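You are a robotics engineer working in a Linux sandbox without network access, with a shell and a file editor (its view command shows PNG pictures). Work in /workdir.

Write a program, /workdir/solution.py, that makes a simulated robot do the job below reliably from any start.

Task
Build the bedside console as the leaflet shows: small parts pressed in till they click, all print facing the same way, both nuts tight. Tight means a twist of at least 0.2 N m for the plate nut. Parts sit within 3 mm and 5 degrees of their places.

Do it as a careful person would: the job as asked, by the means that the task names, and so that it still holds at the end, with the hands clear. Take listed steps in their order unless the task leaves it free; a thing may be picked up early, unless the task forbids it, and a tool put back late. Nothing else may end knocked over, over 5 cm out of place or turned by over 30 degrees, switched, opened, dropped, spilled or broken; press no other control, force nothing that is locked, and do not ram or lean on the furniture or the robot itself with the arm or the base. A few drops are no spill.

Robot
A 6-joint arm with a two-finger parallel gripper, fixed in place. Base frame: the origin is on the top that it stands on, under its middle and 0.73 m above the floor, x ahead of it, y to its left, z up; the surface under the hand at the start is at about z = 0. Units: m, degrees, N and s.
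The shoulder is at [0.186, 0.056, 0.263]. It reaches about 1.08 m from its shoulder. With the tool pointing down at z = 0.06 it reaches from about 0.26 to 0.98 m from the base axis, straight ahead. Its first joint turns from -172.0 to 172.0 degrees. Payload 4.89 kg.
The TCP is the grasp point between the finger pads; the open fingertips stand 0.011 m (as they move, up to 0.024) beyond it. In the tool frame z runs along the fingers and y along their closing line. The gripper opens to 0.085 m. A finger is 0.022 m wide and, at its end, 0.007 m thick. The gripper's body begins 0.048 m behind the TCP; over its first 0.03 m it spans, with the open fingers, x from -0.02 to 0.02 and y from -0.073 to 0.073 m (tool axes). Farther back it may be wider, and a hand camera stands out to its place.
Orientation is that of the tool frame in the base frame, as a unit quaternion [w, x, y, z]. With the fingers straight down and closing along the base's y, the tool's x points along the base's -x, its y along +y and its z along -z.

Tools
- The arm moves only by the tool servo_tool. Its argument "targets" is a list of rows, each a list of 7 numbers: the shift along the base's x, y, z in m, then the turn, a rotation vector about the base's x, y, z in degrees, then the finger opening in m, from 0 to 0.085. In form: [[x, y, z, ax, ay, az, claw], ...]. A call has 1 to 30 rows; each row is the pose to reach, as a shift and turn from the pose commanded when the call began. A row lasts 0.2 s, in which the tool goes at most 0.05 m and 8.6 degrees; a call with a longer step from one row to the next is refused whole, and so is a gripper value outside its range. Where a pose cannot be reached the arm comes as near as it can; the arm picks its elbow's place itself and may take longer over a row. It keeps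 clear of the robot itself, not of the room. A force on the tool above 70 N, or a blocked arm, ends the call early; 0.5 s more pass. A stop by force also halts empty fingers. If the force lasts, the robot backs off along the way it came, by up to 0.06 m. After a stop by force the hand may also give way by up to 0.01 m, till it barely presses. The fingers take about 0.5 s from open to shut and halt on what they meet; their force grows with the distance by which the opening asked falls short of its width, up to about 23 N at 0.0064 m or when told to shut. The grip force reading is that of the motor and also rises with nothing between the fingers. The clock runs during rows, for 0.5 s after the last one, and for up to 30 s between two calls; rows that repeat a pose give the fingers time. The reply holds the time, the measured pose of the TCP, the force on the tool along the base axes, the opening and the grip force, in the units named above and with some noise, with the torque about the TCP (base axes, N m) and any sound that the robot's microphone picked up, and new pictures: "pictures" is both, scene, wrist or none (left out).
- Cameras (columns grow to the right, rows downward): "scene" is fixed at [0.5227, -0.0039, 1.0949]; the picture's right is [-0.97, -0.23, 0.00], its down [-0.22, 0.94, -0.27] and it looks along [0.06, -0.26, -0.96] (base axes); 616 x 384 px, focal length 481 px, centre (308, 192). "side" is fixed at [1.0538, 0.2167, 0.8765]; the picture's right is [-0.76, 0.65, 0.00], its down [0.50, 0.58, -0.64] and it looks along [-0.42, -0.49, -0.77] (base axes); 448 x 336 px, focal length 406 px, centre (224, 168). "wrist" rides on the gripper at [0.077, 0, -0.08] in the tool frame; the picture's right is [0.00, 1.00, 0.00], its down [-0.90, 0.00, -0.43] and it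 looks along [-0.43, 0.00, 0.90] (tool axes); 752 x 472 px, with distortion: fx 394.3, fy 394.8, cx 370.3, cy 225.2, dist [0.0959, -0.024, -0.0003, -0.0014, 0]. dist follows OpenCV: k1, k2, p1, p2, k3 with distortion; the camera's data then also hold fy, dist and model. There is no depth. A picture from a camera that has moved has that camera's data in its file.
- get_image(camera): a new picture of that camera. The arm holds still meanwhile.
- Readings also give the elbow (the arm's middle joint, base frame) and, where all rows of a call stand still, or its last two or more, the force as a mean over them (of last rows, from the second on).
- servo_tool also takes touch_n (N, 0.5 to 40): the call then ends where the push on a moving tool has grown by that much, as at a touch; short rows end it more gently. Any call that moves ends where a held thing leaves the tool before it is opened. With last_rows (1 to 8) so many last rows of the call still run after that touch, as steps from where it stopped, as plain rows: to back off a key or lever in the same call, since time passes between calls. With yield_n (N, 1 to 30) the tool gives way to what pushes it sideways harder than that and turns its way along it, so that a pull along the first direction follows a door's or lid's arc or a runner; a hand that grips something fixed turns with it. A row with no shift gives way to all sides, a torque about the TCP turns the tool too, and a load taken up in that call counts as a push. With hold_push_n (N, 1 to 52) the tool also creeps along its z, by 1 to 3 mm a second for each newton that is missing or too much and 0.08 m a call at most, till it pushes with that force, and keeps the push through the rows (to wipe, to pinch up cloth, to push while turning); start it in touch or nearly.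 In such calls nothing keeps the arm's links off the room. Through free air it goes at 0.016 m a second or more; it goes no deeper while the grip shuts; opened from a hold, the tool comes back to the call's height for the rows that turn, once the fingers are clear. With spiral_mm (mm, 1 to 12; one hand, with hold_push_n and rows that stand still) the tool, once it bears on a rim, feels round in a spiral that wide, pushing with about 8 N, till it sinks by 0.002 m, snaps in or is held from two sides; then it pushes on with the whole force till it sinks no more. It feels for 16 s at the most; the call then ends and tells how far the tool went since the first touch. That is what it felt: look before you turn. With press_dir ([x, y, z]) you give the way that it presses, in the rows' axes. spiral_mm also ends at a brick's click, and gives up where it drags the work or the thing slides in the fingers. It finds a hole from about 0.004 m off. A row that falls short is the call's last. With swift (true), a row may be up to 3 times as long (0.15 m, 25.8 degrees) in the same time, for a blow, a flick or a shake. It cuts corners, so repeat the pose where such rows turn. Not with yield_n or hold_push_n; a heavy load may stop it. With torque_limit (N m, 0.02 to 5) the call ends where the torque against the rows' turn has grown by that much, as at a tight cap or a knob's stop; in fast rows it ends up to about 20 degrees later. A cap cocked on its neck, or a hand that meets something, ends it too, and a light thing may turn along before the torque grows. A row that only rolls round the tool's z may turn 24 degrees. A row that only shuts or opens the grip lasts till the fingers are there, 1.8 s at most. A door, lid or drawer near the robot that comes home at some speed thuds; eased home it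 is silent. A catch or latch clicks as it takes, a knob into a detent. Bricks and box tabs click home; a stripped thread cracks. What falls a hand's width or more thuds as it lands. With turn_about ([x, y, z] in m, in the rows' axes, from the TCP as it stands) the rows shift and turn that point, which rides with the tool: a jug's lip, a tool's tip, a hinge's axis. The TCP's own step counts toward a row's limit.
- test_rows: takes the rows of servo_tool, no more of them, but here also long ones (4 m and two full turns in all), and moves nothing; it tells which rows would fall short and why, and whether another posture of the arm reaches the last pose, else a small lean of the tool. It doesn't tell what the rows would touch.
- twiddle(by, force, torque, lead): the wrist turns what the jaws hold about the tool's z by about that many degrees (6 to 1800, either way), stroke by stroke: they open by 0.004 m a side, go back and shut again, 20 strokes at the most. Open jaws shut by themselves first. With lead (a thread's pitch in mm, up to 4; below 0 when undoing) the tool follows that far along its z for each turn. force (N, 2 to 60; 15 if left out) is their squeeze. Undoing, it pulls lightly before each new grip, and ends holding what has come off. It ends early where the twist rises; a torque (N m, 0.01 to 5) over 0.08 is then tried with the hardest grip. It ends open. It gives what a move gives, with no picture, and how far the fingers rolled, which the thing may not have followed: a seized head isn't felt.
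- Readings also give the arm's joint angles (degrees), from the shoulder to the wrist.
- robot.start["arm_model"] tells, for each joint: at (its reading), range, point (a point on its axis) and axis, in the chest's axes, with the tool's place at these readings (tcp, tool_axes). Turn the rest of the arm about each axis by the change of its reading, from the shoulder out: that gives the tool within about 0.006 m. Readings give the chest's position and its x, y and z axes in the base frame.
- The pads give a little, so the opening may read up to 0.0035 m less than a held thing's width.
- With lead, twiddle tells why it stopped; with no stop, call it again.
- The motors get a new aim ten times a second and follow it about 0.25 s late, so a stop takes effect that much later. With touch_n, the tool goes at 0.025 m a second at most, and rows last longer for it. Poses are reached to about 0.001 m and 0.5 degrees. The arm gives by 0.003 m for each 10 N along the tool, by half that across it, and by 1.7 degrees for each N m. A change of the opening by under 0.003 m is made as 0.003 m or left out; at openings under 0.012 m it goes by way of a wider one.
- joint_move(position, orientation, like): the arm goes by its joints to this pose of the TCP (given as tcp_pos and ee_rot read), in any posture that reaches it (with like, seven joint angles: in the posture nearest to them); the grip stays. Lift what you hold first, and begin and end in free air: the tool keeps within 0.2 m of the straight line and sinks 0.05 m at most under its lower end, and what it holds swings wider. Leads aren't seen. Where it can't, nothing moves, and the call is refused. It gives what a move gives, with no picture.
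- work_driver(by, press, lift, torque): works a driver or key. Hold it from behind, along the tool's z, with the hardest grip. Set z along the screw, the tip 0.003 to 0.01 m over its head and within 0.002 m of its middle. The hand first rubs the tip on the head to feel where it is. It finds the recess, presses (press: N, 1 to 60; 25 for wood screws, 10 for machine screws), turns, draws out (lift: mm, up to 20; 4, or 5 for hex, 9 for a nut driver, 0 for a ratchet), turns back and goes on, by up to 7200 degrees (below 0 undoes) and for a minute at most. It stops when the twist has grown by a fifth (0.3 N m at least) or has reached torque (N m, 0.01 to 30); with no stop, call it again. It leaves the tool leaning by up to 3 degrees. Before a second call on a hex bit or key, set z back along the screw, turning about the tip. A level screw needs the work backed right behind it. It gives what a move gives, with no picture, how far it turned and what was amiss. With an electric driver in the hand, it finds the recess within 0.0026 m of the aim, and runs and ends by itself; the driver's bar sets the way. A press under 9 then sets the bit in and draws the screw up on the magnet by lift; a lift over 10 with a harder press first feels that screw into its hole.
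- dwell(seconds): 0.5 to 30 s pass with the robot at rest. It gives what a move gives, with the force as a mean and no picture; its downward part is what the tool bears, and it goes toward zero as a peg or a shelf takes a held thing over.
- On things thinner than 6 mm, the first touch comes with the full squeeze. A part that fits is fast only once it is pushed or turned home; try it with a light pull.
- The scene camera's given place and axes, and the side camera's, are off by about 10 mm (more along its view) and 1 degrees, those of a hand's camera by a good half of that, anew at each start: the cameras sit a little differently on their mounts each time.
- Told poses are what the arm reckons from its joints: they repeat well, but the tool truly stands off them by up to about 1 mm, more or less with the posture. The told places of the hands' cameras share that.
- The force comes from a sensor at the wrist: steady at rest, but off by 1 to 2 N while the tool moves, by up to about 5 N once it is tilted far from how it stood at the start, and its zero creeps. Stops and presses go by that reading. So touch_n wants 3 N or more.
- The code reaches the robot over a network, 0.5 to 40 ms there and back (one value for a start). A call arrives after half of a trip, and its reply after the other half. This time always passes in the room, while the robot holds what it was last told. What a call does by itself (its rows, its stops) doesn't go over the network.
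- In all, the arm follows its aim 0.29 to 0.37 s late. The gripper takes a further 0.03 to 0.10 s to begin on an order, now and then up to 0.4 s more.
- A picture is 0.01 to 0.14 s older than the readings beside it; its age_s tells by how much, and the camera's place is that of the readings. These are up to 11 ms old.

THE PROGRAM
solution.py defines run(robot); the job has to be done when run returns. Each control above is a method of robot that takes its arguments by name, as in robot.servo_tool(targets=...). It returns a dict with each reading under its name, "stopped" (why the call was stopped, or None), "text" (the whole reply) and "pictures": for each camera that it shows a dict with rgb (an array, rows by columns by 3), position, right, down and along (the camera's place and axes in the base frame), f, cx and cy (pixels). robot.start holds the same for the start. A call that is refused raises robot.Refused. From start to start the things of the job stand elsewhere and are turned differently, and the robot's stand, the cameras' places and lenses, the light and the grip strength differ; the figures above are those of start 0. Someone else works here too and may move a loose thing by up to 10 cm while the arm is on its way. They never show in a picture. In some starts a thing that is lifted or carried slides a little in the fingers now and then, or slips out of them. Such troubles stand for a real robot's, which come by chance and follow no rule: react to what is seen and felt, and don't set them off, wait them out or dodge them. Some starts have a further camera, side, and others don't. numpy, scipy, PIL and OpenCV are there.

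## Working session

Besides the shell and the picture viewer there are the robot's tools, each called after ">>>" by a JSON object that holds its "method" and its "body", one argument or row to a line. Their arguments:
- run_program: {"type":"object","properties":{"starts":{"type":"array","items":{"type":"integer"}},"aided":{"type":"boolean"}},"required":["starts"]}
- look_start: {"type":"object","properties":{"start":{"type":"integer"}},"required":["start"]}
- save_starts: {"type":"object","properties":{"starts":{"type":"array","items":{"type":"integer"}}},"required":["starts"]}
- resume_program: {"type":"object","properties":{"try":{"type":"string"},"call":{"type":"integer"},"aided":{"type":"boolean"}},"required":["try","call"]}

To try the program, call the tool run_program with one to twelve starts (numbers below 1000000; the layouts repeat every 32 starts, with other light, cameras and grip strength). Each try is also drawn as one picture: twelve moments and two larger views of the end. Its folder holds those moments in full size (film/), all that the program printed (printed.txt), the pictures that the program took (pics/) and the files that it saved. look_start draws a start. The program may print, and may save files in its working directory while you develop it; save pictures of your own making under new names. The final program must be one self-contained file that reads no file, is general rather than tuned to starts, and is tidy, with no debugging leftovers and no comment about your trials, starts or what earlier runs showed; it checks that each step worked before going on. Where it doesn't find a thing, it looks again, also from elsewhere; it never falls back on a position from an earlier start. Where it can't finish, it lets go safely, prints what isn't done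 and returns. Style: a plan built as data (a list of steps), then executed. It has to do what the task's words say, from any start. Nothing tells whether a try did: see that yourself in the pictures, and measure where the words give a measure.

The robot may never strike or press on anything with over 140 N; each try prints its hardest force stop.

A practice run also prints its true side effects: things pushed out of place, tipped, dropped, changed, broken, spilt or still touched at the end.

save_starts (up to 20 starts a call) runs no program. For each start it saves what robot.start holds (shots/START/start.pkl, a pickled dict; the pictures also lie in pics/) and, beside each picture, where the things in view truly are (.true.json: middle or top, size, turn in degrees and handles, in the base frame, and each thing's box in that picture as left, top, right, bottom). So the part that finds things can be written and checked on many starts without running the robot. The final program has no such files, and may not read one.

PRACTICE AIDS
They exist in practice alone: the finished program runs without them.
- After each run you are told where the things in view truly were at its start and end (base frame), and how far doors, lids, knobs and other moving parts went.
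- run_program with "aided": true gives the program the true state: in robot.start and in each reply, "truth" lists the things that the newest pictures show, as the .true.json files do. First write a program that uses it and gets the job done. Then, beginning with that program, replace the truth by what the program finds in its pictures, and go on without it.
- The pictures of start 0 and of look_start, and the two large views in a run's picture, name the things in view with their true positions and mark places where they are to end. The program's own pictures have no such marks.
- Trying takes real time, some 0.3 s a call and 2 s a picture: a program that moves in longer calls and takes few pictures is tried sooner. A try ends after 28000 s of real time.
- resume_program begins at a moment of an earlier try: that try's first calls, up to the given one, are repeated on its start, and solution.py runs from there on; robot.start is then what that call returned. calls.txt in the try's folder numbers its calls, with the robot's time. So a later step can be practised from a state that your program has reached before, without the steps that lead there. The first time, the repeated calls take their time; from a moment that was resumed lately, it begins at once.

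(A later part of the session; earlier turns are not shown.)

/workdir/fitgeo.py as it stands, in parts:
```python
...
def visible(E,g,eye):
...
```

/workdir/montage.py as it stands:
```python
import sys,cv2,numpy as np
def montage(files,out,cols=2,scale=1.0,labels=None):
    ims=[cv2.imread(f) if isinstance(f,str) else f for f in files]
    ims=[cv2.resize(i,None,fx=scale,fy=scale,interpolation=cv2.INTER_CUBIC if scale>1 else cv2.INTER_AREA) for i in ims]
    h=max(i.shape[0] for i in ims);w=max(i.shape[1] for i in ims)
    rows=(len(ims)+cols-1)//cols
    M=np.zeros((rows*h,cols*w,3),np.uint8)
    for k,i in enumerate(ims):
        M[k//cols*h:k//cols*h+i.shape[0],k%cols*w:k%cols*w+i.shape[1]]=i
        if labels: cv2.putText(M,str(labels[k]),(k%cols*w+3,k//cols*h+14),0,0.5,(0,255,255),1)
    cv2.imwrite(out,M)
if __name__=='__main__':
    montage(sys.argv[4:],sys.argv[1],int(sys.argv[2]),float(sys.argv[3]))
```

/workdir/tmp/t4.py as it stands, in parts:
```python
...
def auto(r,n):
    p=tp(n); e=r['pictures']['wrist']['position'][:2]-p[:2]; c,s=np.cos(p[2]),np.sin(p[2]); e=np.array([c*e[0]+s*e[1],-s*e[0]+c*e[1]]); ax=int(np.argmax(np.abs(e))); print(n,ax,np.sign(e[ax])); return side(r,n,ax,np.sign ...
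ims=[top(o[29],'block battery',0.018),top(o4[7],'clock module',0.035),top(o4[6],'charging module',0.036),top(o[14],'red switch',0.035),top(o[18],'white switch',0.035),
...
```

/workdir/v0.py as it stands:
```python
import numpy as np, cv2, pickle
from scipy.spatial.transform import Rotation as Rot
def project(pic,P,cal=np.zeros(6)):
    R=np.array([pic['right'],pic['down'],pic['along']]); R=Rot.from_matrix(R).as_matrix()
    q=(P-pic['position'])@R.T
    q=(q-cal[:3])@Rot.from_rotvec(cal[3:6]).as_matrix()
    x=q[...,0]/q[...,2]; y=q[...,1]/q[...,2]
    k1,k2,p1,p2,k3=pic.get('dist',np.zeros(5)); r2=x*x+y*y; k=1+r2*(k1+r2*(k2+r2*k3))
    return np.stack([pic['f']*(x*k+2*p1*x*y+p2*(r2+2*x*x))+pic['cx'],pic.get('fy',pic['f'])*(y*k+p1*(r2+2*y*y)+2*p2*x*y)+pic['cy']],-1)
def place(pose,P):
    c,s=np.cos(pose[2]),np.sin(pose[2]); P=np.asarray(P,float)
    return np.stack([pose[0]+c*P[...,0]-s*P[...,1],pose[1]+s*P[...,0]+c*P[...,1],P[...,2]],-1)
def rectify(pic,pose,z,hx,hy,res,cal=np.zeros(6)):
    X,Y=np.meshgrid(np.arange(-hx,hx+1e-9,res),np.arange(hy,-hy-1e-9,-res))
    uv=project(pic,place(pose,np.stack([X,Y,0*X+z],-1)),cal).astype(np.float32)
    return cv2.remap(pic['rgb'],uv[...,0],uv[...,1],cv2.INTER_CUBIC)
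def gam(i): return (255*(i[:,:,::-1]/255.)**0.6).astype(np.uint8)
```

View /workdir/tmp/m1.png

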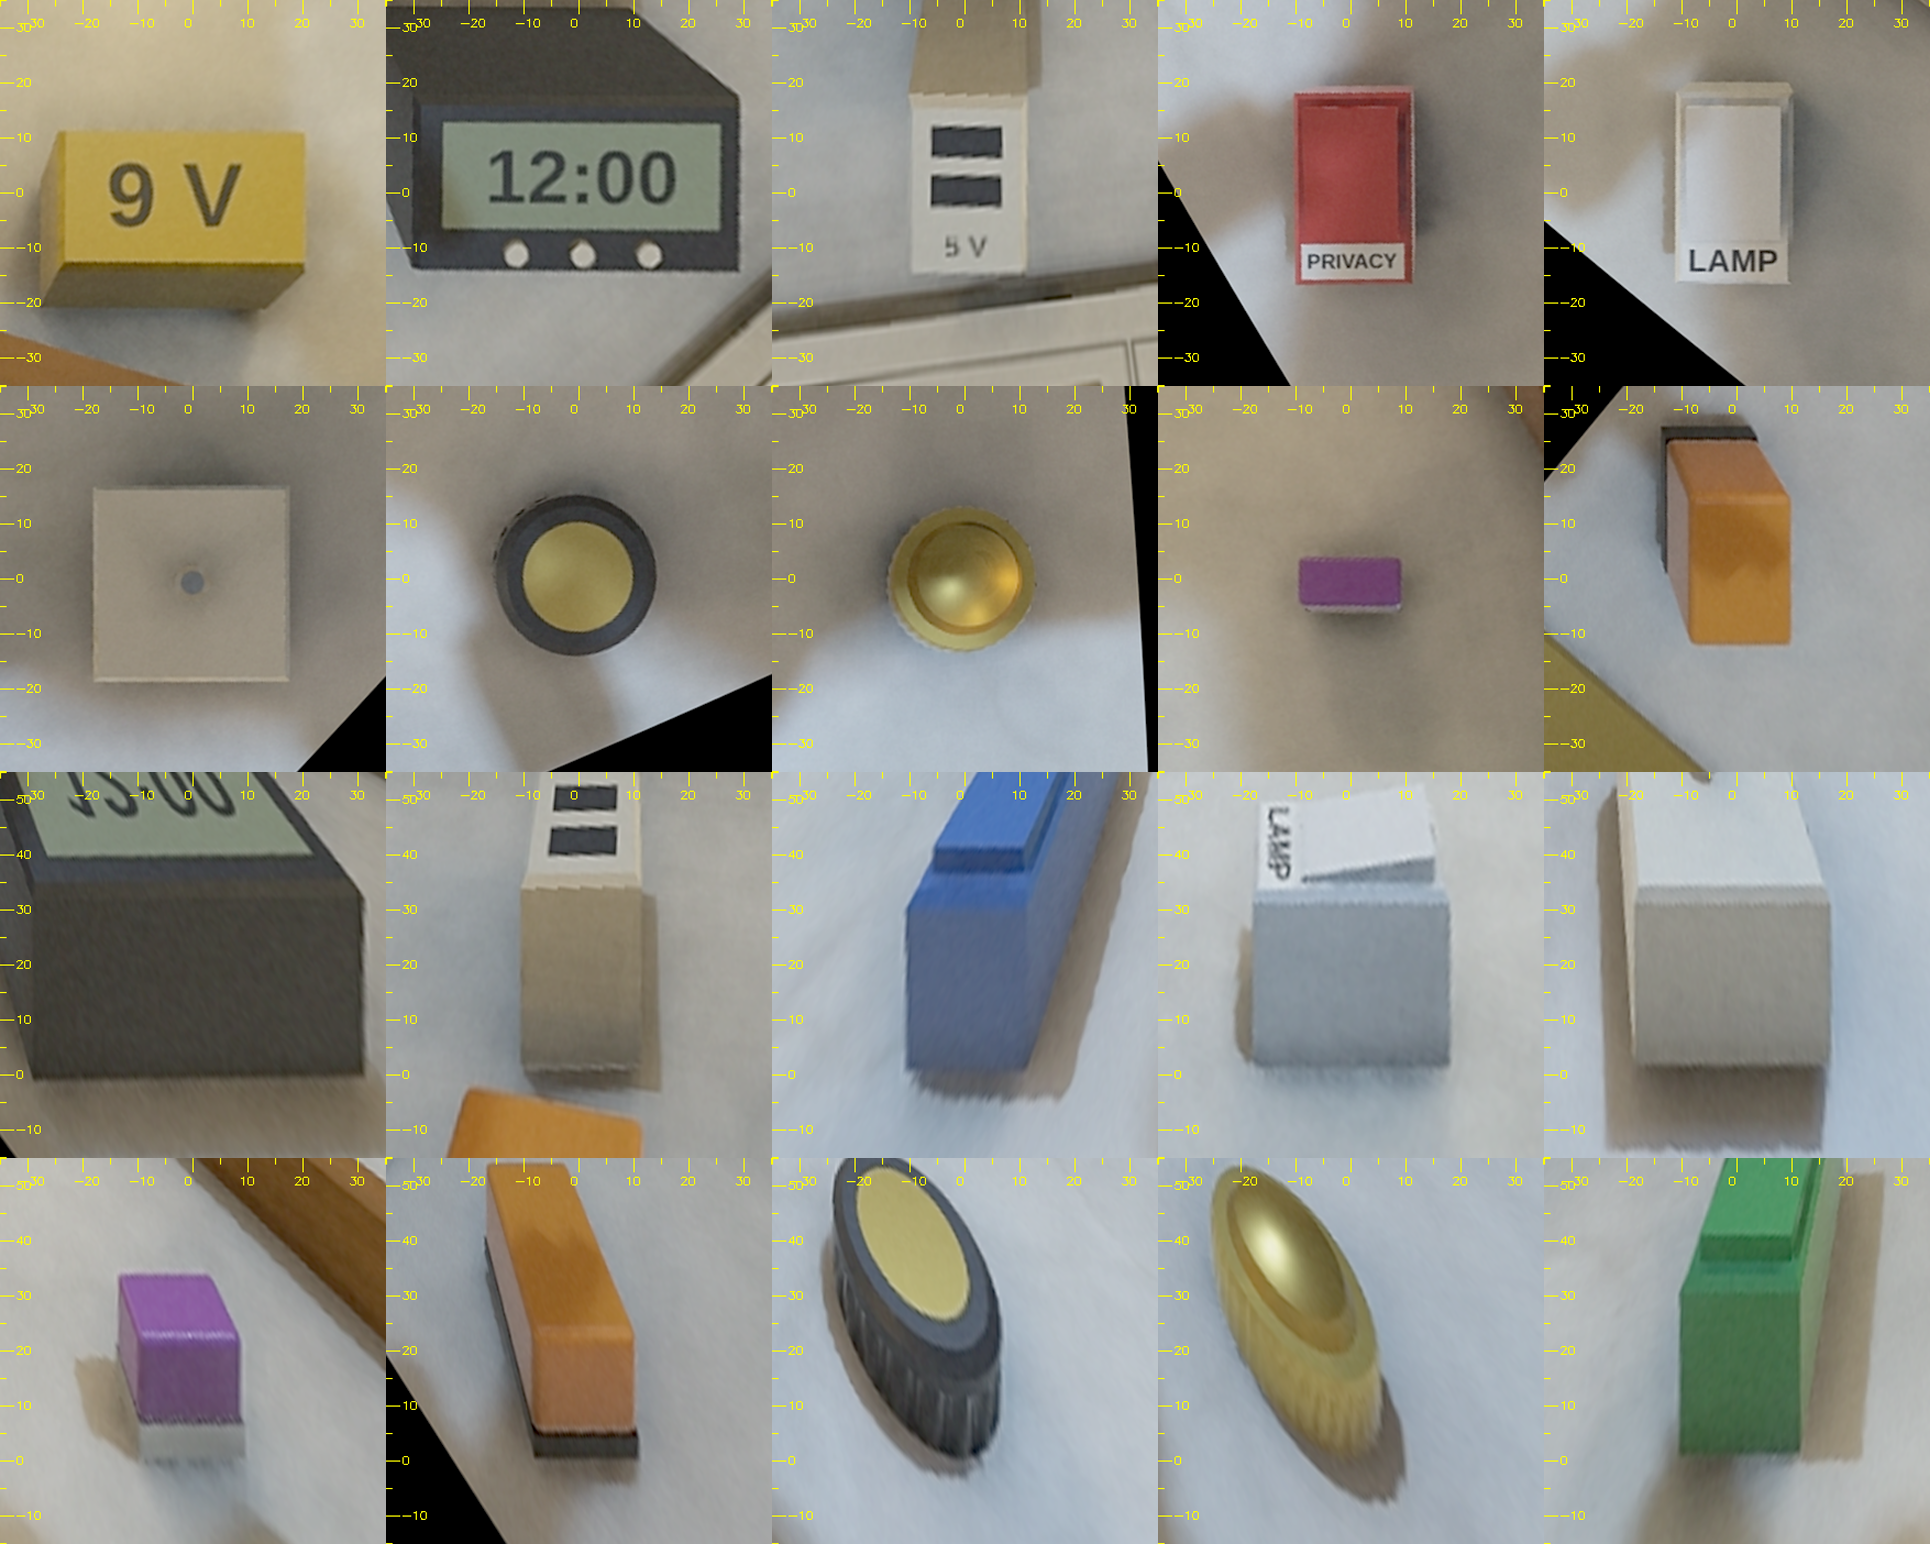

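View /workdir/tmp/m2.png

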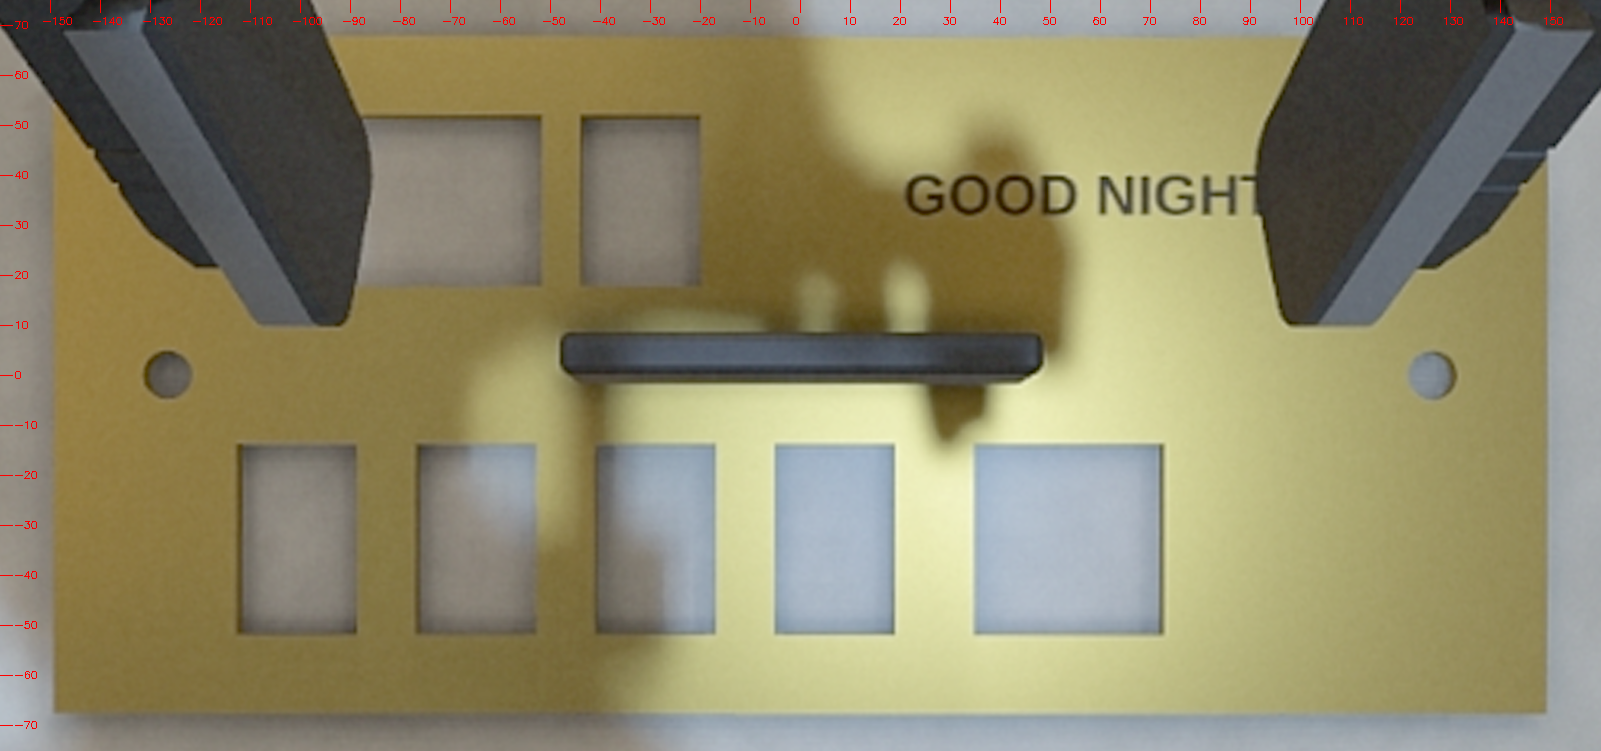

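```bash
cd /workdir; python3 - <<'E'
from v0 import *
from montage import montage
ims=[]
for i,c in ((6,'scene'),(8,'scene'),(31,'scene'),(6,'side'),(8,'side'),(15,'side')):
    s=pickle.load(open(f'shots/{i}/start.pkl','rb')); p=s['pictures'][c]
    if c=='scene':
        im=gam(rectify(p,[0,0,0],0,0.3,0.3,0.001)).copy()
        for v in range(0,600,50): cv2.line(im,(v,0),(v,10),(0,255,255)); cv2.line(im,(0,v),(10,v),(0,255,255))
        cv2.circle(im,(300,300),3,(0,255,255))
    else: im=cv2.resize(gam(p['rgb']),None,fx=1.34,fy=1.34)
    ims.append(im)
montage(ims,'tmp/m1.png',3)
E
```

```text
(no output)
```

View /workdir/tmp/m1.png

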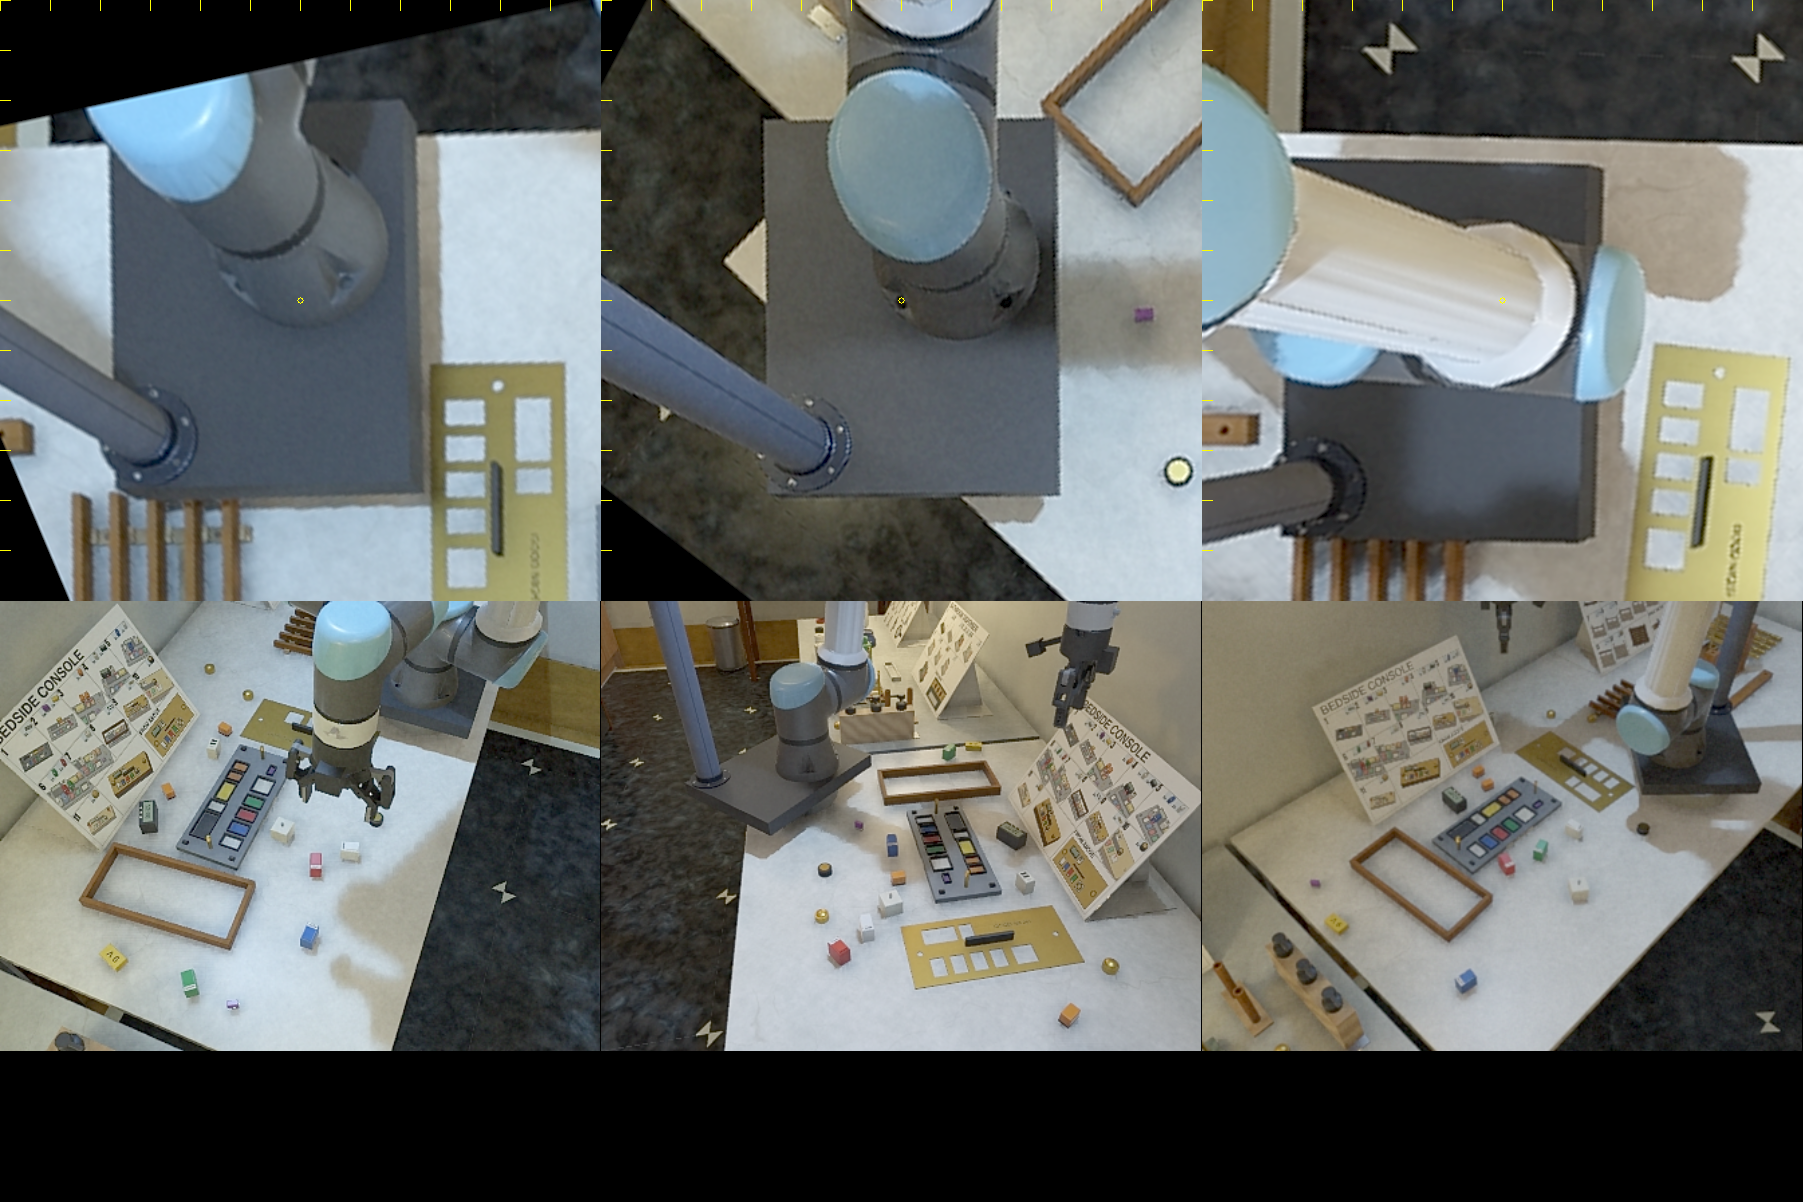

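```bash
mkdir -p /workdir/src; cd /workdir/src; cat > a_head.py <<'E'
"""Builds the bedside console: small parts, surround, face plate, dimmer cap and nuts.

The hand camera is calibrated on the chassis, the loose parts are found by fitting edge
models to its pictures, and the steps of PLAN are then carried out and checked one by one.
Poses are 4x4 matrices in metres; the kit's drawings are in millimetres.
"""
import itertools
from dataclasses import dataclass, field

import cv2
import numpy as np

MM = 1e-3


class Trouble(Exception):
    """A step did not work out; the text says why."""


# ---------------------------------------------------------------- poses

def frame(x=0.0, y=0.0, z=0.0, yaw=0.0):
    """A shift, and a turn about the vertical in degrees."""
    c, s = np.cos(np.radians(yaw)), np.sin(np.radians(yaw))
    return np.array([[c, -s, 0, x], [s, c, 0, y], [0, 0, 1, z], [0, 0, 0, 1.0]])


def twist(six):
    """The pose of a shift and a rotation vector in radians."""
    pose = np.eye(4)
    pose[:3, :3] = cv2.Rodrigues(np.array(six[3:], float))[0]
    pose[:3, 3] = six[:3]
    return pose


def pitched(degrees):
    return twist([0, 0, 0, 0, np.radians(degrees), 0])


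def inverse(pose):
    result = np.eye(4)
    result[:3, :3] = pose[:3, :3].T
    result[:3, 3] = -pose[:3, :3].T @ pose[:3, 3]
    return result


def apply(pose, points):
    return np.asarray(points) @ pose[:3, :3].T + pose[:3, 3]


def raised(pose, height):
    return frame(z=height) @ pose


def turn_between(a, b):
    """The rotation vector in degrees, about the base axes, that takes pose a to pose b."""
    return np.degrees(cv2.Rodrigues(b[:3, :3] @ a[:3, :3].T)[0].ravel())


def distance(a, b):
    return np.linalg.norm(a[:3, 3] - b[:3, 3])


def yaw_of(pose):
    return np.degrees(np.arctan2(pose[1, 0], pose[0, 0]))


def tilt_of(pose):
    """How far the pose's z axis is from the vertical, up or down, in degrees."""
    return np.degrees(np.arccos(min(1.0, abs(pose[2, 2]))))


def wrap(degrees):
    return (degrees + 180) % 360 - 180


def unit(vectors):
    return vectors / (np.linalg.norm(vectors, axis=-1, keepdims=True) + 1e-12)


def box(x0, x1, y0, y1, z0, z1):
    """A box given in millimetres, as its pose and half sizes."""
    low, high = np.array([x0, y0, z0]) * MM, np.array([x1, y1, z1]) * MM
    return frame(*(low + high) / 2), (high - low) / 2


def placed(pose, boxes):
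    return [(pose @ own, half) for own, half in boxes]


def in_boxes(boxes, points):
    """The points in each box's own axes, and the boxes' half sizes."""
    poses = np.array([pose for pose, _ in boxes])
    halves = np.array([half for _, half in boxes])
    return (points[None] - poses[:, None, :3, 3]) @ poses[:, :3, :3], halves[:, None]


def clearance(balls, boxes):
    """The least gap between balls (rows of x, y, z, radius) and boxes."""
    if not boxes:
        return np.inf
    local, half = in_boxes(boxes, balls[:, :3])
    out = np.abs(local) - half
    gaps = np.linalg.norm(np.maximum(out, 0), axis=2) + np.minimum(out.max(2), 0)
    return (gaps - balls[:, 3]).min()


def hidden(points, eye, boxes):
    """Which points have a box between them and the eye."""
    if not boxes or not len(points):
        return np.zeros(len(points), bool)
    start, half = in_boxes(boxes, points + 2.5 * MM * unit(eye - points))
    ray = in_boxes(boxes, eye[None])[0] - start + 1e-12
    first, second = (-half - start) / ray, (half - start) / ray
    enter, leave = np.minimum(first, second).max(2), np.maximum(first, second).min(2)
    return ((enter < leave) & (leave > 0) & (enter < 1)).any(0)


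E
cat > b_kit.py <<'E'
# ---------------------------------------------------------------- the kit

# An edge model has a row for each sample: its place, the edge's direction, the normals of the
# two faces that meet there, the way to its brighter side if known, and whether it shows only
# as an outline.
PLACE, ALONG, FACE_A, FACE_B, BRIGHT, OUTLINE = (
    slice(0, 3), slice(3, 6), slice(6, 9), slice(9, 12), slice(12, 15), 15)
UP = np.array([0.0, 0.0, 1.0])


def edge(start, end, face_a, face_b, step, bright=(0, 0, 0), outline=False):
    length = np.linalg.norm(end - start)
    count = max(1, int(length / step))
    return [np.r_[(start + (end - start) * (k + 1) / (count + 1)) * MM, (end - start) / length,
                  face_a, face_b, bright, outline] for k in range(count)]


def oblong(width, depth, z, x=0.0, y=0.0):
    return np.array([[x + u * width / 2, y + v * depth / 2, z]
                     for u, v in ((-1, -1), (1, -1), (1, 1), (-1, 1))])


def circle(diameter, z, x=0.0, y=0.0):
    angles = np.radians(np.arange(0, 360, 15))
    return np.c_[x + diameter / 2 * np.cos(angles), y + diameter / 2 * np.sin(angles),
                 np.full(len(angles), z)]


def loft(rings, step=3.0):
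    """The edges of a solid through these rings, from the lowest up."""
    count = len(rings[0])
    sides = [unit(np.cross(np.roll(low, -1, 0) - low, high - low))
             for low, high in zip(rings, rings[1:])]
    faces = [np.tile(-UP, (count, 1))] + sides + [np.tile(UP, (count, 1))]
    rows = []
    for level, ring in enumerate(rings):
        for k in range(count):
            rows += edge(ring[k - 1], ring[k], faces[level][k - 1], faces[level + 1][k - 1], step)
            if level < len(sides) and rings[level + 1][k, 2] - ring[k, 2] > step:
                rows += edge(ring[k], rings[level + 1][k], sides[level][k - 1], sides[level][k],
                             step, outline=count > 4)
    return rows


def rim(ring, step, facing=0, bright=0):
    """A level ring of edges. It shows where its outer (facing 1) or inner (-1) wall does, or
    from anywhere above (0), and is brighter outside (bright 1) or inside (-1)."""
    rows = []
    for start, end in zip(np.roll(ring, 1, 0), ring):
        out = unit(np.cross(end - start, UP))
        face = unit(facing * out - 0.08 * UP) if facing else UP
        rows += edge(start, end, face, face, step, bright * out)
    return rows


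def walls(width, depth, thickness, z0, z1, x=0.0, y=0.0):
    """Four boxes round an opening."""
    x0, x1, y0, y1 = x - width / 2, x + width / 2, y - depth / 2, y + depth / 2
    return [box(x0 - thickness, x1 + thickness, y0 - thickness, y0, z0, z1),
            box(x0 - thickness, x1 + thickness, y1, y1 + thickness, z0, z1),
            box(x0 - thickness, x0, y0, y1, z0, z1), box(x1, x1 + thickness, y0, y1, z0, z1)]


@dataclass(eq=False)
class Kind:
    """A kind of part. Its own axes: x as its print reads, z up from the middle of its foot."""
    name: str
    size: tuple             # width, depth and height in mm
    top: float              # height of its top face in mm
    colour: tuple           # that of its top face, where the table's is (1, 1, 1)
    edges: list
    grip: float             # height of the fingertips in mm
    symmetry: int = 360     # turns by this many degrees change nothing; 0 for a round part
    marks: list = field(default_factory=list)   # strokes on top: shade, width, points
    boxes: list = None

    def __post_init__(self):
        self.edges = np.array(self.edges)
        width, depth, height = self.size
        self.large = width > 100
        if self.boxes is None:
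            self.boxes = [box(-width / 2, width / 2, -depth / 2, depth / 2, 0, height)]


def block(width, depth, height):
    return loft([oblong(width, depth, 0), oblong(width, depth, height)])


def module(width, depth):
    """The bevelled housing of the parts that show through the face plate."""
    return loft([oblong(width, depth, 0), oblong(width, depth, 31.5),
                 oblong(width - 2, depth - 2, 34)])


def switch(name, colour, label):
    marks = [(label, 6.5, [(-6.5, -13.3), (6.5, -13.3)]), (label - 1, 3.5, [(-6, -13), (6, -13)])]
    return Kind(name, (22, 36, 38), 34, colour, module(22, 36), 14, marks=marks)


DECK, RIM_TOP, STUD_TOP, STUD_X = 15.0, 23.4, 56.0, 126.5
SOCKETS = {  # x, y, width and depth on the chassis, and the colour of the socket's floor
    "clock module": (-83, 35, 60, 32, (60, 62, 70)),
    "charging module": (-32, 35, 22, 32, (170, 175, 175)),
    "block battery": (12, 35, 46, 26, (165, 150, 35)),
    "left relay": (56, 35, 19, 28, (165, 100, 45)),
    "right relay": (85, 35, 19, 28, (165, 100, 45)),
    "white switch": (-101, -33, 22, 36, (170, 175, 185)),
    "blue switch": (-65, -33, 22, 36, (35, 70, 160)),
    "red switch": (-29, -33, 22, 36, (150, 35, 40)),
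    "green switch": (7, -33, 22, 36, (35, 125, 70)),
    "dimmer module": (54, -33, 36, 36, (170, 175, 175)),
    "fuse": (100, -33, 19, 9, (90, 45, 130)),
}
WINDOWS = [SOCKETS[name][:4] for name in SOCKETS if name.endswith(("module", "switch"))]

CHASSIS_EDGES = np.array(
    rim(oblong(298.3, 135, DECK), 12, -1, 1)
    + [row for x, y, w, d, _ in SOCKETS.values()
       for row in rim(oblong(w + 6.6, d + 6.6, DECK, x, y), 6, 1, 1)
       + rim(oblong(w + 3.7, d + 3.7, RIM_TOP, x, y), 6, -1, 1)
       + rim(oblong(w + 1.3, d + 1.3, DECK, x, y), 6, -1, -1)])
SOCKET_WALLS = [wall for x, y, w, d, _ in SOCKETS.values()
                for wall in walls(w + 1.3, d + 1.3, 2.6, DECK, RIM_TOP, x, y)]
CHASSIS_BOXES = [box(-150, 150, -68, 68, 0, DECK), box(-119, 116, -55, 55, DECK, RIM_TOP)] + [
    box(x - 4, x + 4, -4, 4, DECK, STUD_TOP) for x in (-STUD_X, STUD_X)]

FUSE = Kind("fuse", (19, 9, 23), 23, (0.55, 0.2, 0.65),
            block(18.6, 8.6, 23), 12, 180)
BATTERY = Kind("block battery", (46, 26, 18), 18, (1.05, 0.8, 0.12), block(46, 26, 18), 11, marks=[
    (-1, 2, [(-11, -3.5), (-8, -4.8), (-5, -3), (-4.5, 2), (-6, 5), (-10, 5), (-11.5, 2),
             (-10, -0.5), (-5, 0)]), (-1, 2, [(3, 5.5), (7.2, -4.8), (11.5, 5.5)])])
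RELAY = Kind("relay", (19, 28, 24), 24, (1.1, 0.5, 0.12),
             loft([oblong(19, 28, 0), oblong(17.8, 26.8, 23.8)]), 12, 180)
CLOCK = Kind("clock module", (60, 32, 36), 34, (0.55, 0.65, 0.5),
             module(60, 32) + rim(oblong(50, 19, 34.3, 0, 2), 3, 0, -1), 14, marks=[
                 (1, 19, [(-17, 2), (17, 2)]), (1, 4, [(-12, -12), (-12, -12)]),
                 (1, 4, [(0, -12), (0, -12)]), (1, 4, [(12, -12), (12, -12)])])
CHARGER = Kind("charging module", (22, 32, 36), 34, (1.1, 1.1, 1.05), module(22, 32), 14, marks=[
    (-1, 5.5, [(-4, 7.5), (4, 7.5)]), (-1, 5.5, [(-4, -1.5), (4, -1.5)])])
DIMMER = Kind("dimmer module", (36, 36, 44), 34, (1.1, 1.1, 1.05), module(36, 36), 14, 90,
              boxes=[box(-18, 18, -18, 18, 0, 34), box(-2.5, 2.5, -2.5, 2.5, 34, 44)])
WHITE = switch("white switch", (1.1, 1.1, 1.1), 0)
BLUE = switch("blue switch", (0.2, 0.4, 0.9), 2)
RED = switch("red switch", (0.95, 0.2, 0.2), 2)
GREEN = switch("green switch", (0.2, 0.7, 0.28), 2)
CAP = Kind("dimmer cap", (30, 30, 17), 17, (0.9, 0.75, 0.25),
           loft([circle(30, 0), circle(30, 14), circle(27, 17)]) + rim(circle(20, 17), 3, 0, -1),
           6, 0)
NUT = Kind("plate nut", (27, 27, 20), 15, (0.9, 0.72, 0.2),
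           loft([circle(26.5, 0), circle(26.5, 13), circle(24, 15)]), 9, 0)
SURROUND = Kind("teak surround", (300, 136, 26), 26, (0.5, 0.25, 0.1),
                loft([oblong(300, 136, 0), oblong(300, 136, 26)], 10)
                + rim(oblong(280, 116, 26), 10) + rim(oblong(280, 116, 0), 10, -1),
                10, 180, boxes=walls(280, 116, 10, 0, 26))
PLATE = Kind("face plate", (300, 136, 24), 3, (0.85, 0.7, 0.2),
             rim(oblong(300, 136, 3), 10)
             + [row for x, y, w, d in WINDOWS for row in rim(oblong(w + 2, d + 2, 3, x, y), 5, 1)
                + rim(oblong(w + 2, d + 2, 0, x, y), 5, -1)],
             8, boxes=[box(-150, 150, -68, 68, 0, 3), box(-44, 44, -2, 6, 3, 24)])

E
cat > c_camera.py <<'E'

# ---------------------------------------------------------------- pictures

def finger_length(opening):
    """How far the fingertips stand beyond the TCP."""
    return np.interp(opening, [0, 0.012, 0.025, 0.04, 0.055, 0.07, 0.085],
                     [0.0244, 0.0246, 0.0243, 0.0228, 0.0203, 0.0166, 0.011])


def finger_hulls(opening):
    """Corners, in the tool frame, of convex pieces that enclose the two fingers."""
    gap, tip = opening / 2, finger_length(opening)
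    pieces = [[(0.011, gap, tip), (0.011, gap + 0.007, tip), (0.011, gap, tip - 0.038)],
              [(0.008, gap + 0.011, tip - 0.002), (0.008, gap + 0.015, tip - 0.03),
               (0.011, gap + 0.007, tip - 0.038)],
              [(0.02, gap + 0.002, tip - 0.034), (0.02, gap + 0.02, tip - 0.03),
               (0.014, gap + 0.038, tip - 0.033), (0.014, 0.08, -0.06), (0.02, gap / 2, -0.05)]]
    return [np.array([(u * x, v * y, z) for x, y, z in piece for u in (-1, 1)])
            for piece in pieces for v in (-1, 1)]


class Shot:
    """A picture without its distortion, with its camera and the pixels that show the room."""

    def __init__(self, picture, mount=np.eye(4), tool=None, opening=None):
        self.lens = np.array([[picture["f"], 0, picture["cx"]],
                              [0, picture.get("fy", picture["f"]), picture["cy"]], [0, 0, 1]])
        rgb = np.asarray(picture["rgb"], np.uint8)
        self.size = rgb.shape[1::-1]
        maps = cv2.initUndistortRectifyMap(self.lens, np.array(picture.get("dist", [0.0] * 5)),
                                           None, self.lens, self.size, cv2.CV_32FC1)
        self.rgb = cv2.remap(rgb, *maps, cv2.INTER_CUBIC, borderMode=cv2.BORDER_REPLICATE)
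        self.inside = cv2.remap(np.ones(rgb.shape[:2], np.uint8), *maps, cv2.INTER_NEAREST)
        u, _, v = np.linalg.svd(np.array([picture[k] for k in ("right", "down", "along")]).T)
        self.told = np.eye(4)
        self.told[:3, :3], self.told[:3, 3] = u @ v, picture["position"]
        self.tool, self.opening = tool, opening
        self.remount(mount)

    def remount(self, mount):
        """Sets how the camera truly stands off its told pose."""
        self.pose = self.told @ mount
        self.eye = self.pose[:3, 3]
        free = self.inside.copy()
        if self.tool is not None:
            for hull in finger_hulls(self.opening):
                corners = self.project(apply(self.tool, hull)).round().astype(np.int32)
                cv2.fillConvexPoly(free, cv2.convexHull(corners), 0)
        self.free = cv2.erode(free, np.ones((7, 7), np.uint8), borderValue=0)

    def pixels(self, points):
        """Where points given in the camera's axes fall."""
        flat = points[..., :2] / np.maximum(points[..., 2:], 0.01)
        return flat * self.lens[[0, 1], [0, 1]] + self.lens[:2, 2]

    def project(self, points):
        return self.pixels(apply(inverse(self.pose), points))

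    def shows(self, pixels):
        u, v = (np.clip(pixels[..., k].round(), 0, self.size[k] - 1).astype(int) for k in (0, 1))
        return self.free[v, u] > 0

    def plan(self, pose, half, pitch):
        """The picture laid on the plane z = 0 of a pose, within these half sizes, with rows
        along its y and columns along its x, and the cells that it covers."""
        size = tuple(2 * int(round(h / pitch)) + 1 for h in half)
        cells = np.array([[pitch, 0, -pitch * (size[0] // 2)], [0, pitch, -pitch * (size[1] // 2)],
                          [0, 0, 0], [0, 0, 1]])
        to_pixels = self.lens @ (inverse(self.pose) @ pose)[:3] @ cells
        blur = 0.4 * pitch * self.lens[0, 0] / abs(self.eye[2] - pose[2, 3])
        rgb = cv2.GaussianBlur(self.rgb, (0, 0), blur) if blur > 0.5 else self.rgb
        image = cv2.warpPerspective(rgb, to_pixels, size, flags=cv2.INTER_LINEAR
                                    | cv2.WARP_INVERSE_MAP, borderMode=cv2.BORDER_REPLICATE)
        covered = cv2.warpPerspective(self.free, to_pixels, size, flags=cv2.WARP_INVERSE_MAP) > 0
        ahead = (to_pixels[2, 0] * np.arange(size[0]) + to_pixels[2, 2]
                 + to_pixels[2, 1] * np.arange(size[1])[:, None]) > 0
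        return image, covered & ahead

    def match(self, edges, to_camera, reach, cover):
        """Seeks each visible edge sample within `reach` pixels, across its direction."""
        eye = inverse(to_camera)[:3, 3]
        sight = eye - edges[:, PLACE]
        a, b = ((edges[:, face] * sight).sum(1) > 0 for face in (FACE_A, FACE_B))
        edges = edges[np.where(edges[:, OUTLINE] > 0, a ^ b, a | b)]
        edges = edges[self.shows(self.pixels(apply(to_camera, edges[:, PLACE])))]
        edges = edges[~hidden(edges[:, PLACE], eye, cover)]
        if not len(edges):
            return Matches(self, np.zeros((0, 3)), np.zeros((0, 2)), np.zeros((0, 2)), np.zeros(0))
        at, ahead, bright = (self.pixels(apply(to_camera, edges[:, PLACE] + MM * shift))
                             for shift in (0, edges[:, ALONG], edges[:, BRIGHT]))
        along = unit(ahead - at)
        across = along[:, ::-1] * [-1, 1]
        steps = np.arange(-reach - 1, reach + 1.01, 0.5)
        line = at[:, None] + steps[:, None] * across[:, None]
        profile = sum(np.sqrt(cv2.remap(self.rgb, (line + k * along[:, None]).astype(np.float32),
                                        None, cv2.INTER_CUBIC).astype(np.float32))
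                      for k in (-2, -1, 0, 1, 2)) / 5
        change = profile[:, 2:] - profile[:, :-2]
        slope = np.linalg.norm(change, axis=2)
        slope *= change.sum(2) * ((bright - at) * across).sum(1)[:, None] >= 0
        left, middle, right = slope[:, :-2], slope[:, 1:-1], slope[:, 2:]
        steps = steps[2:-2]
        merit = ((middle >= left) & (middle > right)) * middle / (middle + 1.0) * np.exp(
            -(steps / reach) ** 2)
        best = np.arange(len(edges)), merit.argmax(1)
        left, middle, right = left[best], middle[best], right[best]
        offset = steps[best[1]] + 0.25 * (left - right) / np.minimum(left - 2 * middle + right, -1e-6)
        strength = (merit[best] > 0) * middle ** 2 / (middle ** 2 + 0.3 ** 2)
        return Matches(self, edges[:, PLACE], at + np.clip(offset, -reach, reach)[:, None] * across,
                       across, strength)


@dataclass
class Matches:
    """Model points and the edges found for them in one shot."""
    shot: Shot
    points: np.ndarray
    found: np.ndarray
    across: np.ndarray
    strength: np.ndarray

    def misses(self, to_camera):
        return ((self.shot.pixels(apply(to_camera, self.points)) - self.found) * self.across).sum(1)


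def adjust(matches, to_cameras, values, spread, tolerance):
    """Robust least squares: the values, each expected within its spread of zero, for which
    the model-to-camera poses to_cameras(values) best explain the matches."""
    def misses(trial):
        return np.concatenate([m.misses(pose) for m, pose in zip(matches, to_cameras(trial))])

    strength = np.concatenate([m.strength for m in matches])
    free = np.flatnonzero(spread)
    scale = np.eye(len(values))[free] * np.asarray(spread)[free, None]
    now = misses(values)
    slopes = np.array([(misses(values + 0.01 * row) - now) / 0.01 for row in scale]).T
    prior, step = values[free] / np.asarray(spread)[free], np.zeros(len(free))
    for _ in range(6):
        weight = strength / (1 + ((now + slopes @ step) / tolerance) ** 2)
        step = -np.linalg.solve((slopes.T * weight) @ slopes + np.eye(len(free)),
                                (slopes.T * weight) @ now + prior)
    return values + step @ scale


def support(matches, to_cameras, tolerance=1.0):
    """The share of the visible samples that lie on an edge, and how many are visible."""
    good = np.concatenate([m.strength * np.exp(-0.5 * (m.misses(pose) / tolerance) ** 2)
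                           for m, pose in zip(matches, to_cameras)])
    return good.sum() / (len(good) + 3), len(good)


ON_TABLE = np.array([0.01, 0.01, 0.0005, 0, 0, 0.2])


def fit(edges, guess, shots, own=(), others=(), spread=ON_TABLE, reaches=(6, 4, 3, 2, 2)):
    """The pose near a guess at which an edge model fits the shots, and its support.
    `own` boxes move with the model and `others` stand in the room; both may hide edges."""
    def to_cameras(values):
        pose = guess @ twist(values)
        return [inverse(shot.pose) @ pose for shot in shots]

    values = np.zeros(6)
    cover = list(own) + placed(inverse(guess), others)
    for reach in reaches:
        matches = [shot.match(edges, pose, reach, cover)
                   for shot, pose in zip(shots, to_cameras(values))]
        values = adjust(matches, to_cameras, values, spread, max(0.5, reach / 3))
    return guess @ twist(values), support(matches, to_cameras(values))[0]


# ---------------------------------------------------------------- finding the chassis

def tints(rgb):
    """Colour features that change little with the light."""
    log = np.log(rgb.astype(np.float32) + 12)
    return np.dstack([log[..., 0] - log[..., 1], log[..., 2] - log[..., 1], 0.4 * log.mean(2)])


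def chassis_pattern(pitch):
    image = np.full((161, 321, 3), (150, 155, 160), np.uint8)
    image[12:149, 10:311] = (80, 90, 108)
    for x, y, width, depth, colour in SOCKETS.values():
        for border, shade in ((3, 35), (-1, colour)):
            u, v = width // 2 + border, depth // 2 + border
            image[80 + y - v:81 + y + v, 160 + x - u:161 + x + u] = shade
    step = int(round(pitch / MM))
    return tints(cv2.GaussianBlur(image, (0, 0), step / 2)[::step, ::step])


def spot_chassis(shot, near, radius, turns, pitch):
    """Where, round a pose, a shot looks most like the empty chassis: likeness and pose."""
    pattern = chassis_pattern(pitch)
    best = (-1.0, near)
    for turn in turns:
        axes = near @ frame(yaw=turn)
        image, covered = shot.plan(raised(axes, 0.018), (radius + 0.16, radius + 0.08), pitch)
        image[~covered] = np.median(shot.rgb, axis=(0, 1))
        likeness = cv2.matchTemplate(tints(image), pattern, cv2.TM_CCOEFF_NORMED)
        _, peak, _, (u, v) = cv2.minMaxLoc(likeness)
        if peak > best[0]:
            rows, columns = likeness.shape
            best = (peak, axes @ frame((u - columns // 2) * pitch, (v - rows // 2) * pitch))
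    return best


def calibrate(shots, sightings):
    """The chassis's pose and the hand camera's mount from several shots of the chassis and
    its rough pose in each, and the support that these have."""
    guess = sightings[0]

    def to_cameras(values):
        chassis, mount = guess @ twist(values[:6]), twist(values[6:])
        return [inverse(shot.told @ mount) @ chassis for shot in shots]

    spread = np.array([0.03, 0.03, 0.0002, 0, 0, 0.1] + [0.007] * 3 + [0.012] * 3)
    corners = np.repeat(oblong(120, 50, DECK + 3) * MM, 2, axis=0)
    matches = [Matches(shot, corners, shot.project(apply(pose, corners)), np.tile(np.eye(2), (4, 1)),
                       np.ones(8)) for shot, pose in zip(shots, sightings)]
    values = np.zeros(12)
    for tolerance in (30, 5):
        values = adjust(matches, to_cameras, values, spread, tolerance)
    for reach in (7, 5, 4, 3, 2, 2, 2):
        matches = [shot.match(CHASSIS_EDGES, pose, reach, SOCKET_WALLS)
                   for shot, pose in zip(shots, to_cameras(values))]
        values = adjust(matches, to_cameras, values, spread, max(0.5, reach / 4))
    return guess @ twist(values[:6]), twist(values[6:]), support(matches, to_cameras(values))[0]

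E
cat > /workdir/dev.py <<'E'
import glob,pickle,json,time,sys
for f in sorted(glob.glob('/workdir/src/[a-y]_*.py')): exec(compile(open(f).read(),f,'exec'))
from montage import montage
np.set_printoptions(suppress=True,linewidth=170,precision=3)
def gam(i): return (255*(i[:,:,::-1]/255.)**0.6).astype(np.uint8)
def pose_from(r):
    w,x,y,z=unit(np.array(r['ee_rot'],float)); T=np.eye(4)
    from scipy.spatial.transform import Rotation
    T[:3,:3]=Rotation.from_quat([x,y,z,w]).as_matrix(); T[:3,3]=r['tcp_pos']; return T
def mkshot(r,mount=np.eye(4)): return Shot(r['pictures']['wrist'],mount,pose_from(r),r['grip_width'])
def six(T): return np.r_[T[:3,3]*1e3,turn_between(np.eye(4),T)].round(2)
def overlay(shot,edges,pose,own=(),others=(),scale=3,half=80,reach=2):
    tc=inverse(shot.pose)@pose; m=shot.match(edges,tc,reach,list(own)+placed(inverse(pose),others))
    c=shot.project(apply(pose,edges[:,:3].mean(0))).astype(int); rgb=gam(shot.rgb); rgb[shot.free==0,0]//=2
    im=cv2.copyMakeBorder(rgb,half,half,half,half,0); c=np.clip(c,0,[751,471]); im=cv2.resize(im[c[1]:c[1]+2*half,c[0]:c[0]+2*half],None,fx=scale,fy=scale,interpolation=cv2.INTER_CUBIC)
    for u,d,s in zip(shot.pixels(apply(tc,m.points)),m.misses(tc),m.strength):
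        cv2.circle(im,tuple(np.round((u-c+half+0.5)*scale-0.5).astype(int).tolist()),1,(0,255,0) if abs(d)<0.7 and s>0.4 else (0,0,255),-1)
    return im
E
cd /workdir; cat > tmp/t5.py <<'E'
exec(open('/workdir/dev.py').read())
o=pickle.load(open('runs/005_start0/out.pkl','rb')); o4=pickle.load(open('runs/004_start0/out.pkl','rb'));o6=pickle.load(open('runs/006_start0/out.pkl','rb'))
for idx in ((0,3,4,6,7,9),(0,4,7),(1,5,8),range(10)):
    t=time.time(); shots=[mkshot(o[k]) for k in idx]
    sg=[spot_chassis(s,frame(0.58,-0.32,0,178),0.04,range(-6,7,2),0.002) for s in shots]
    ch,mount,sup=calibrate(shots,[p for _,p in sg]); print(np.round([s for s,_ in sg],2),six(ch)[:3],yaw_of(ch),six(mount),sup,time.time()-t)
pickle.dump((ch,mount),open('tmp/cal0.pkl','wb'))
T={}
for t in o[0]['truth']: T.setdefault(t['name'],t)
ims=[]
for K,rs in ((DIMMER,o[10:12]),(CAP,o[12:14]),(RED,o[14:16]),(BLUE,o[16:18]),(WHITE,o[18:20]),(FUSE,o[22:24]),(NUT,o[24:26]),(BATTERY,[o[29],o4[14]]),(CLOCK,[o4[7],o4[8]]),(CHARGER,[o4[6],o4[8]]),(RELAY,[o4[5],o[27]])):
    t=T[K.name]; g=frame(*t['centre'][:2],0,t['yaw']); shots=[mkshot(r,mount) for r in rs]
    p,s=fit(K.edges,g,shots); print(K.name,six(inverse(g)@p),round(s,2),[six(inverse(p)@fit(K.edges,g,[sh])[0])[[0,1,2,5]] for sh in shots])
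    ims+=[overlay(sh,K.edges,p,half=80,scale=2) for sh in shots]
montage(ims,'tmp/m1.png',6)
ims=[]
for K,rs in ((PLATE,[o4[13],o[26],o[27]]),(SURROUND,[o[28],o4[14]])):
    t=T[K.name]; g=frame(*t['centre'][:2],0,t['yaw']); shots=[mkshot(r,mount) for r in rs]
    p,s=fit(K.edges,g,shots,K.boxes); print(K.name,six(inverse(g)@p),round(s,2),[six(inverse(p)@fit(K.edges,g,[sh],K.boxes)[0])[[0,1,2,5]] for sh in shots])
    ims+=[overlay(sh,K.edges,p,K.boxes,half=320,scale=1.5)[250:700] for sh in shots[-2:]]
for k in (0,15): s=mkshot(o6[k],mount); im=gam(s.rgb); im[s.free==0,2]=150; ims.append(im)
montage(ims,'tmp/m2.png',2)
E
PYTHONPATH=. python3 tmp/t5.py
```

```text
Traceback (most recent call last):
  File "/workdir/tmp/t5.py", line 1, in <module>
    exec(open('/workdir/dev.py').read())
    ~~~~^^^^^^^^^^^^^^^^^^^^^^^^^^^^^^^^
  File "<string>", line 2, in <module>
  File "/workdir/src/a_head.py", line 10, in <module>
    import cv2
ModuleNotFoundError: No module named 'cv2'
```

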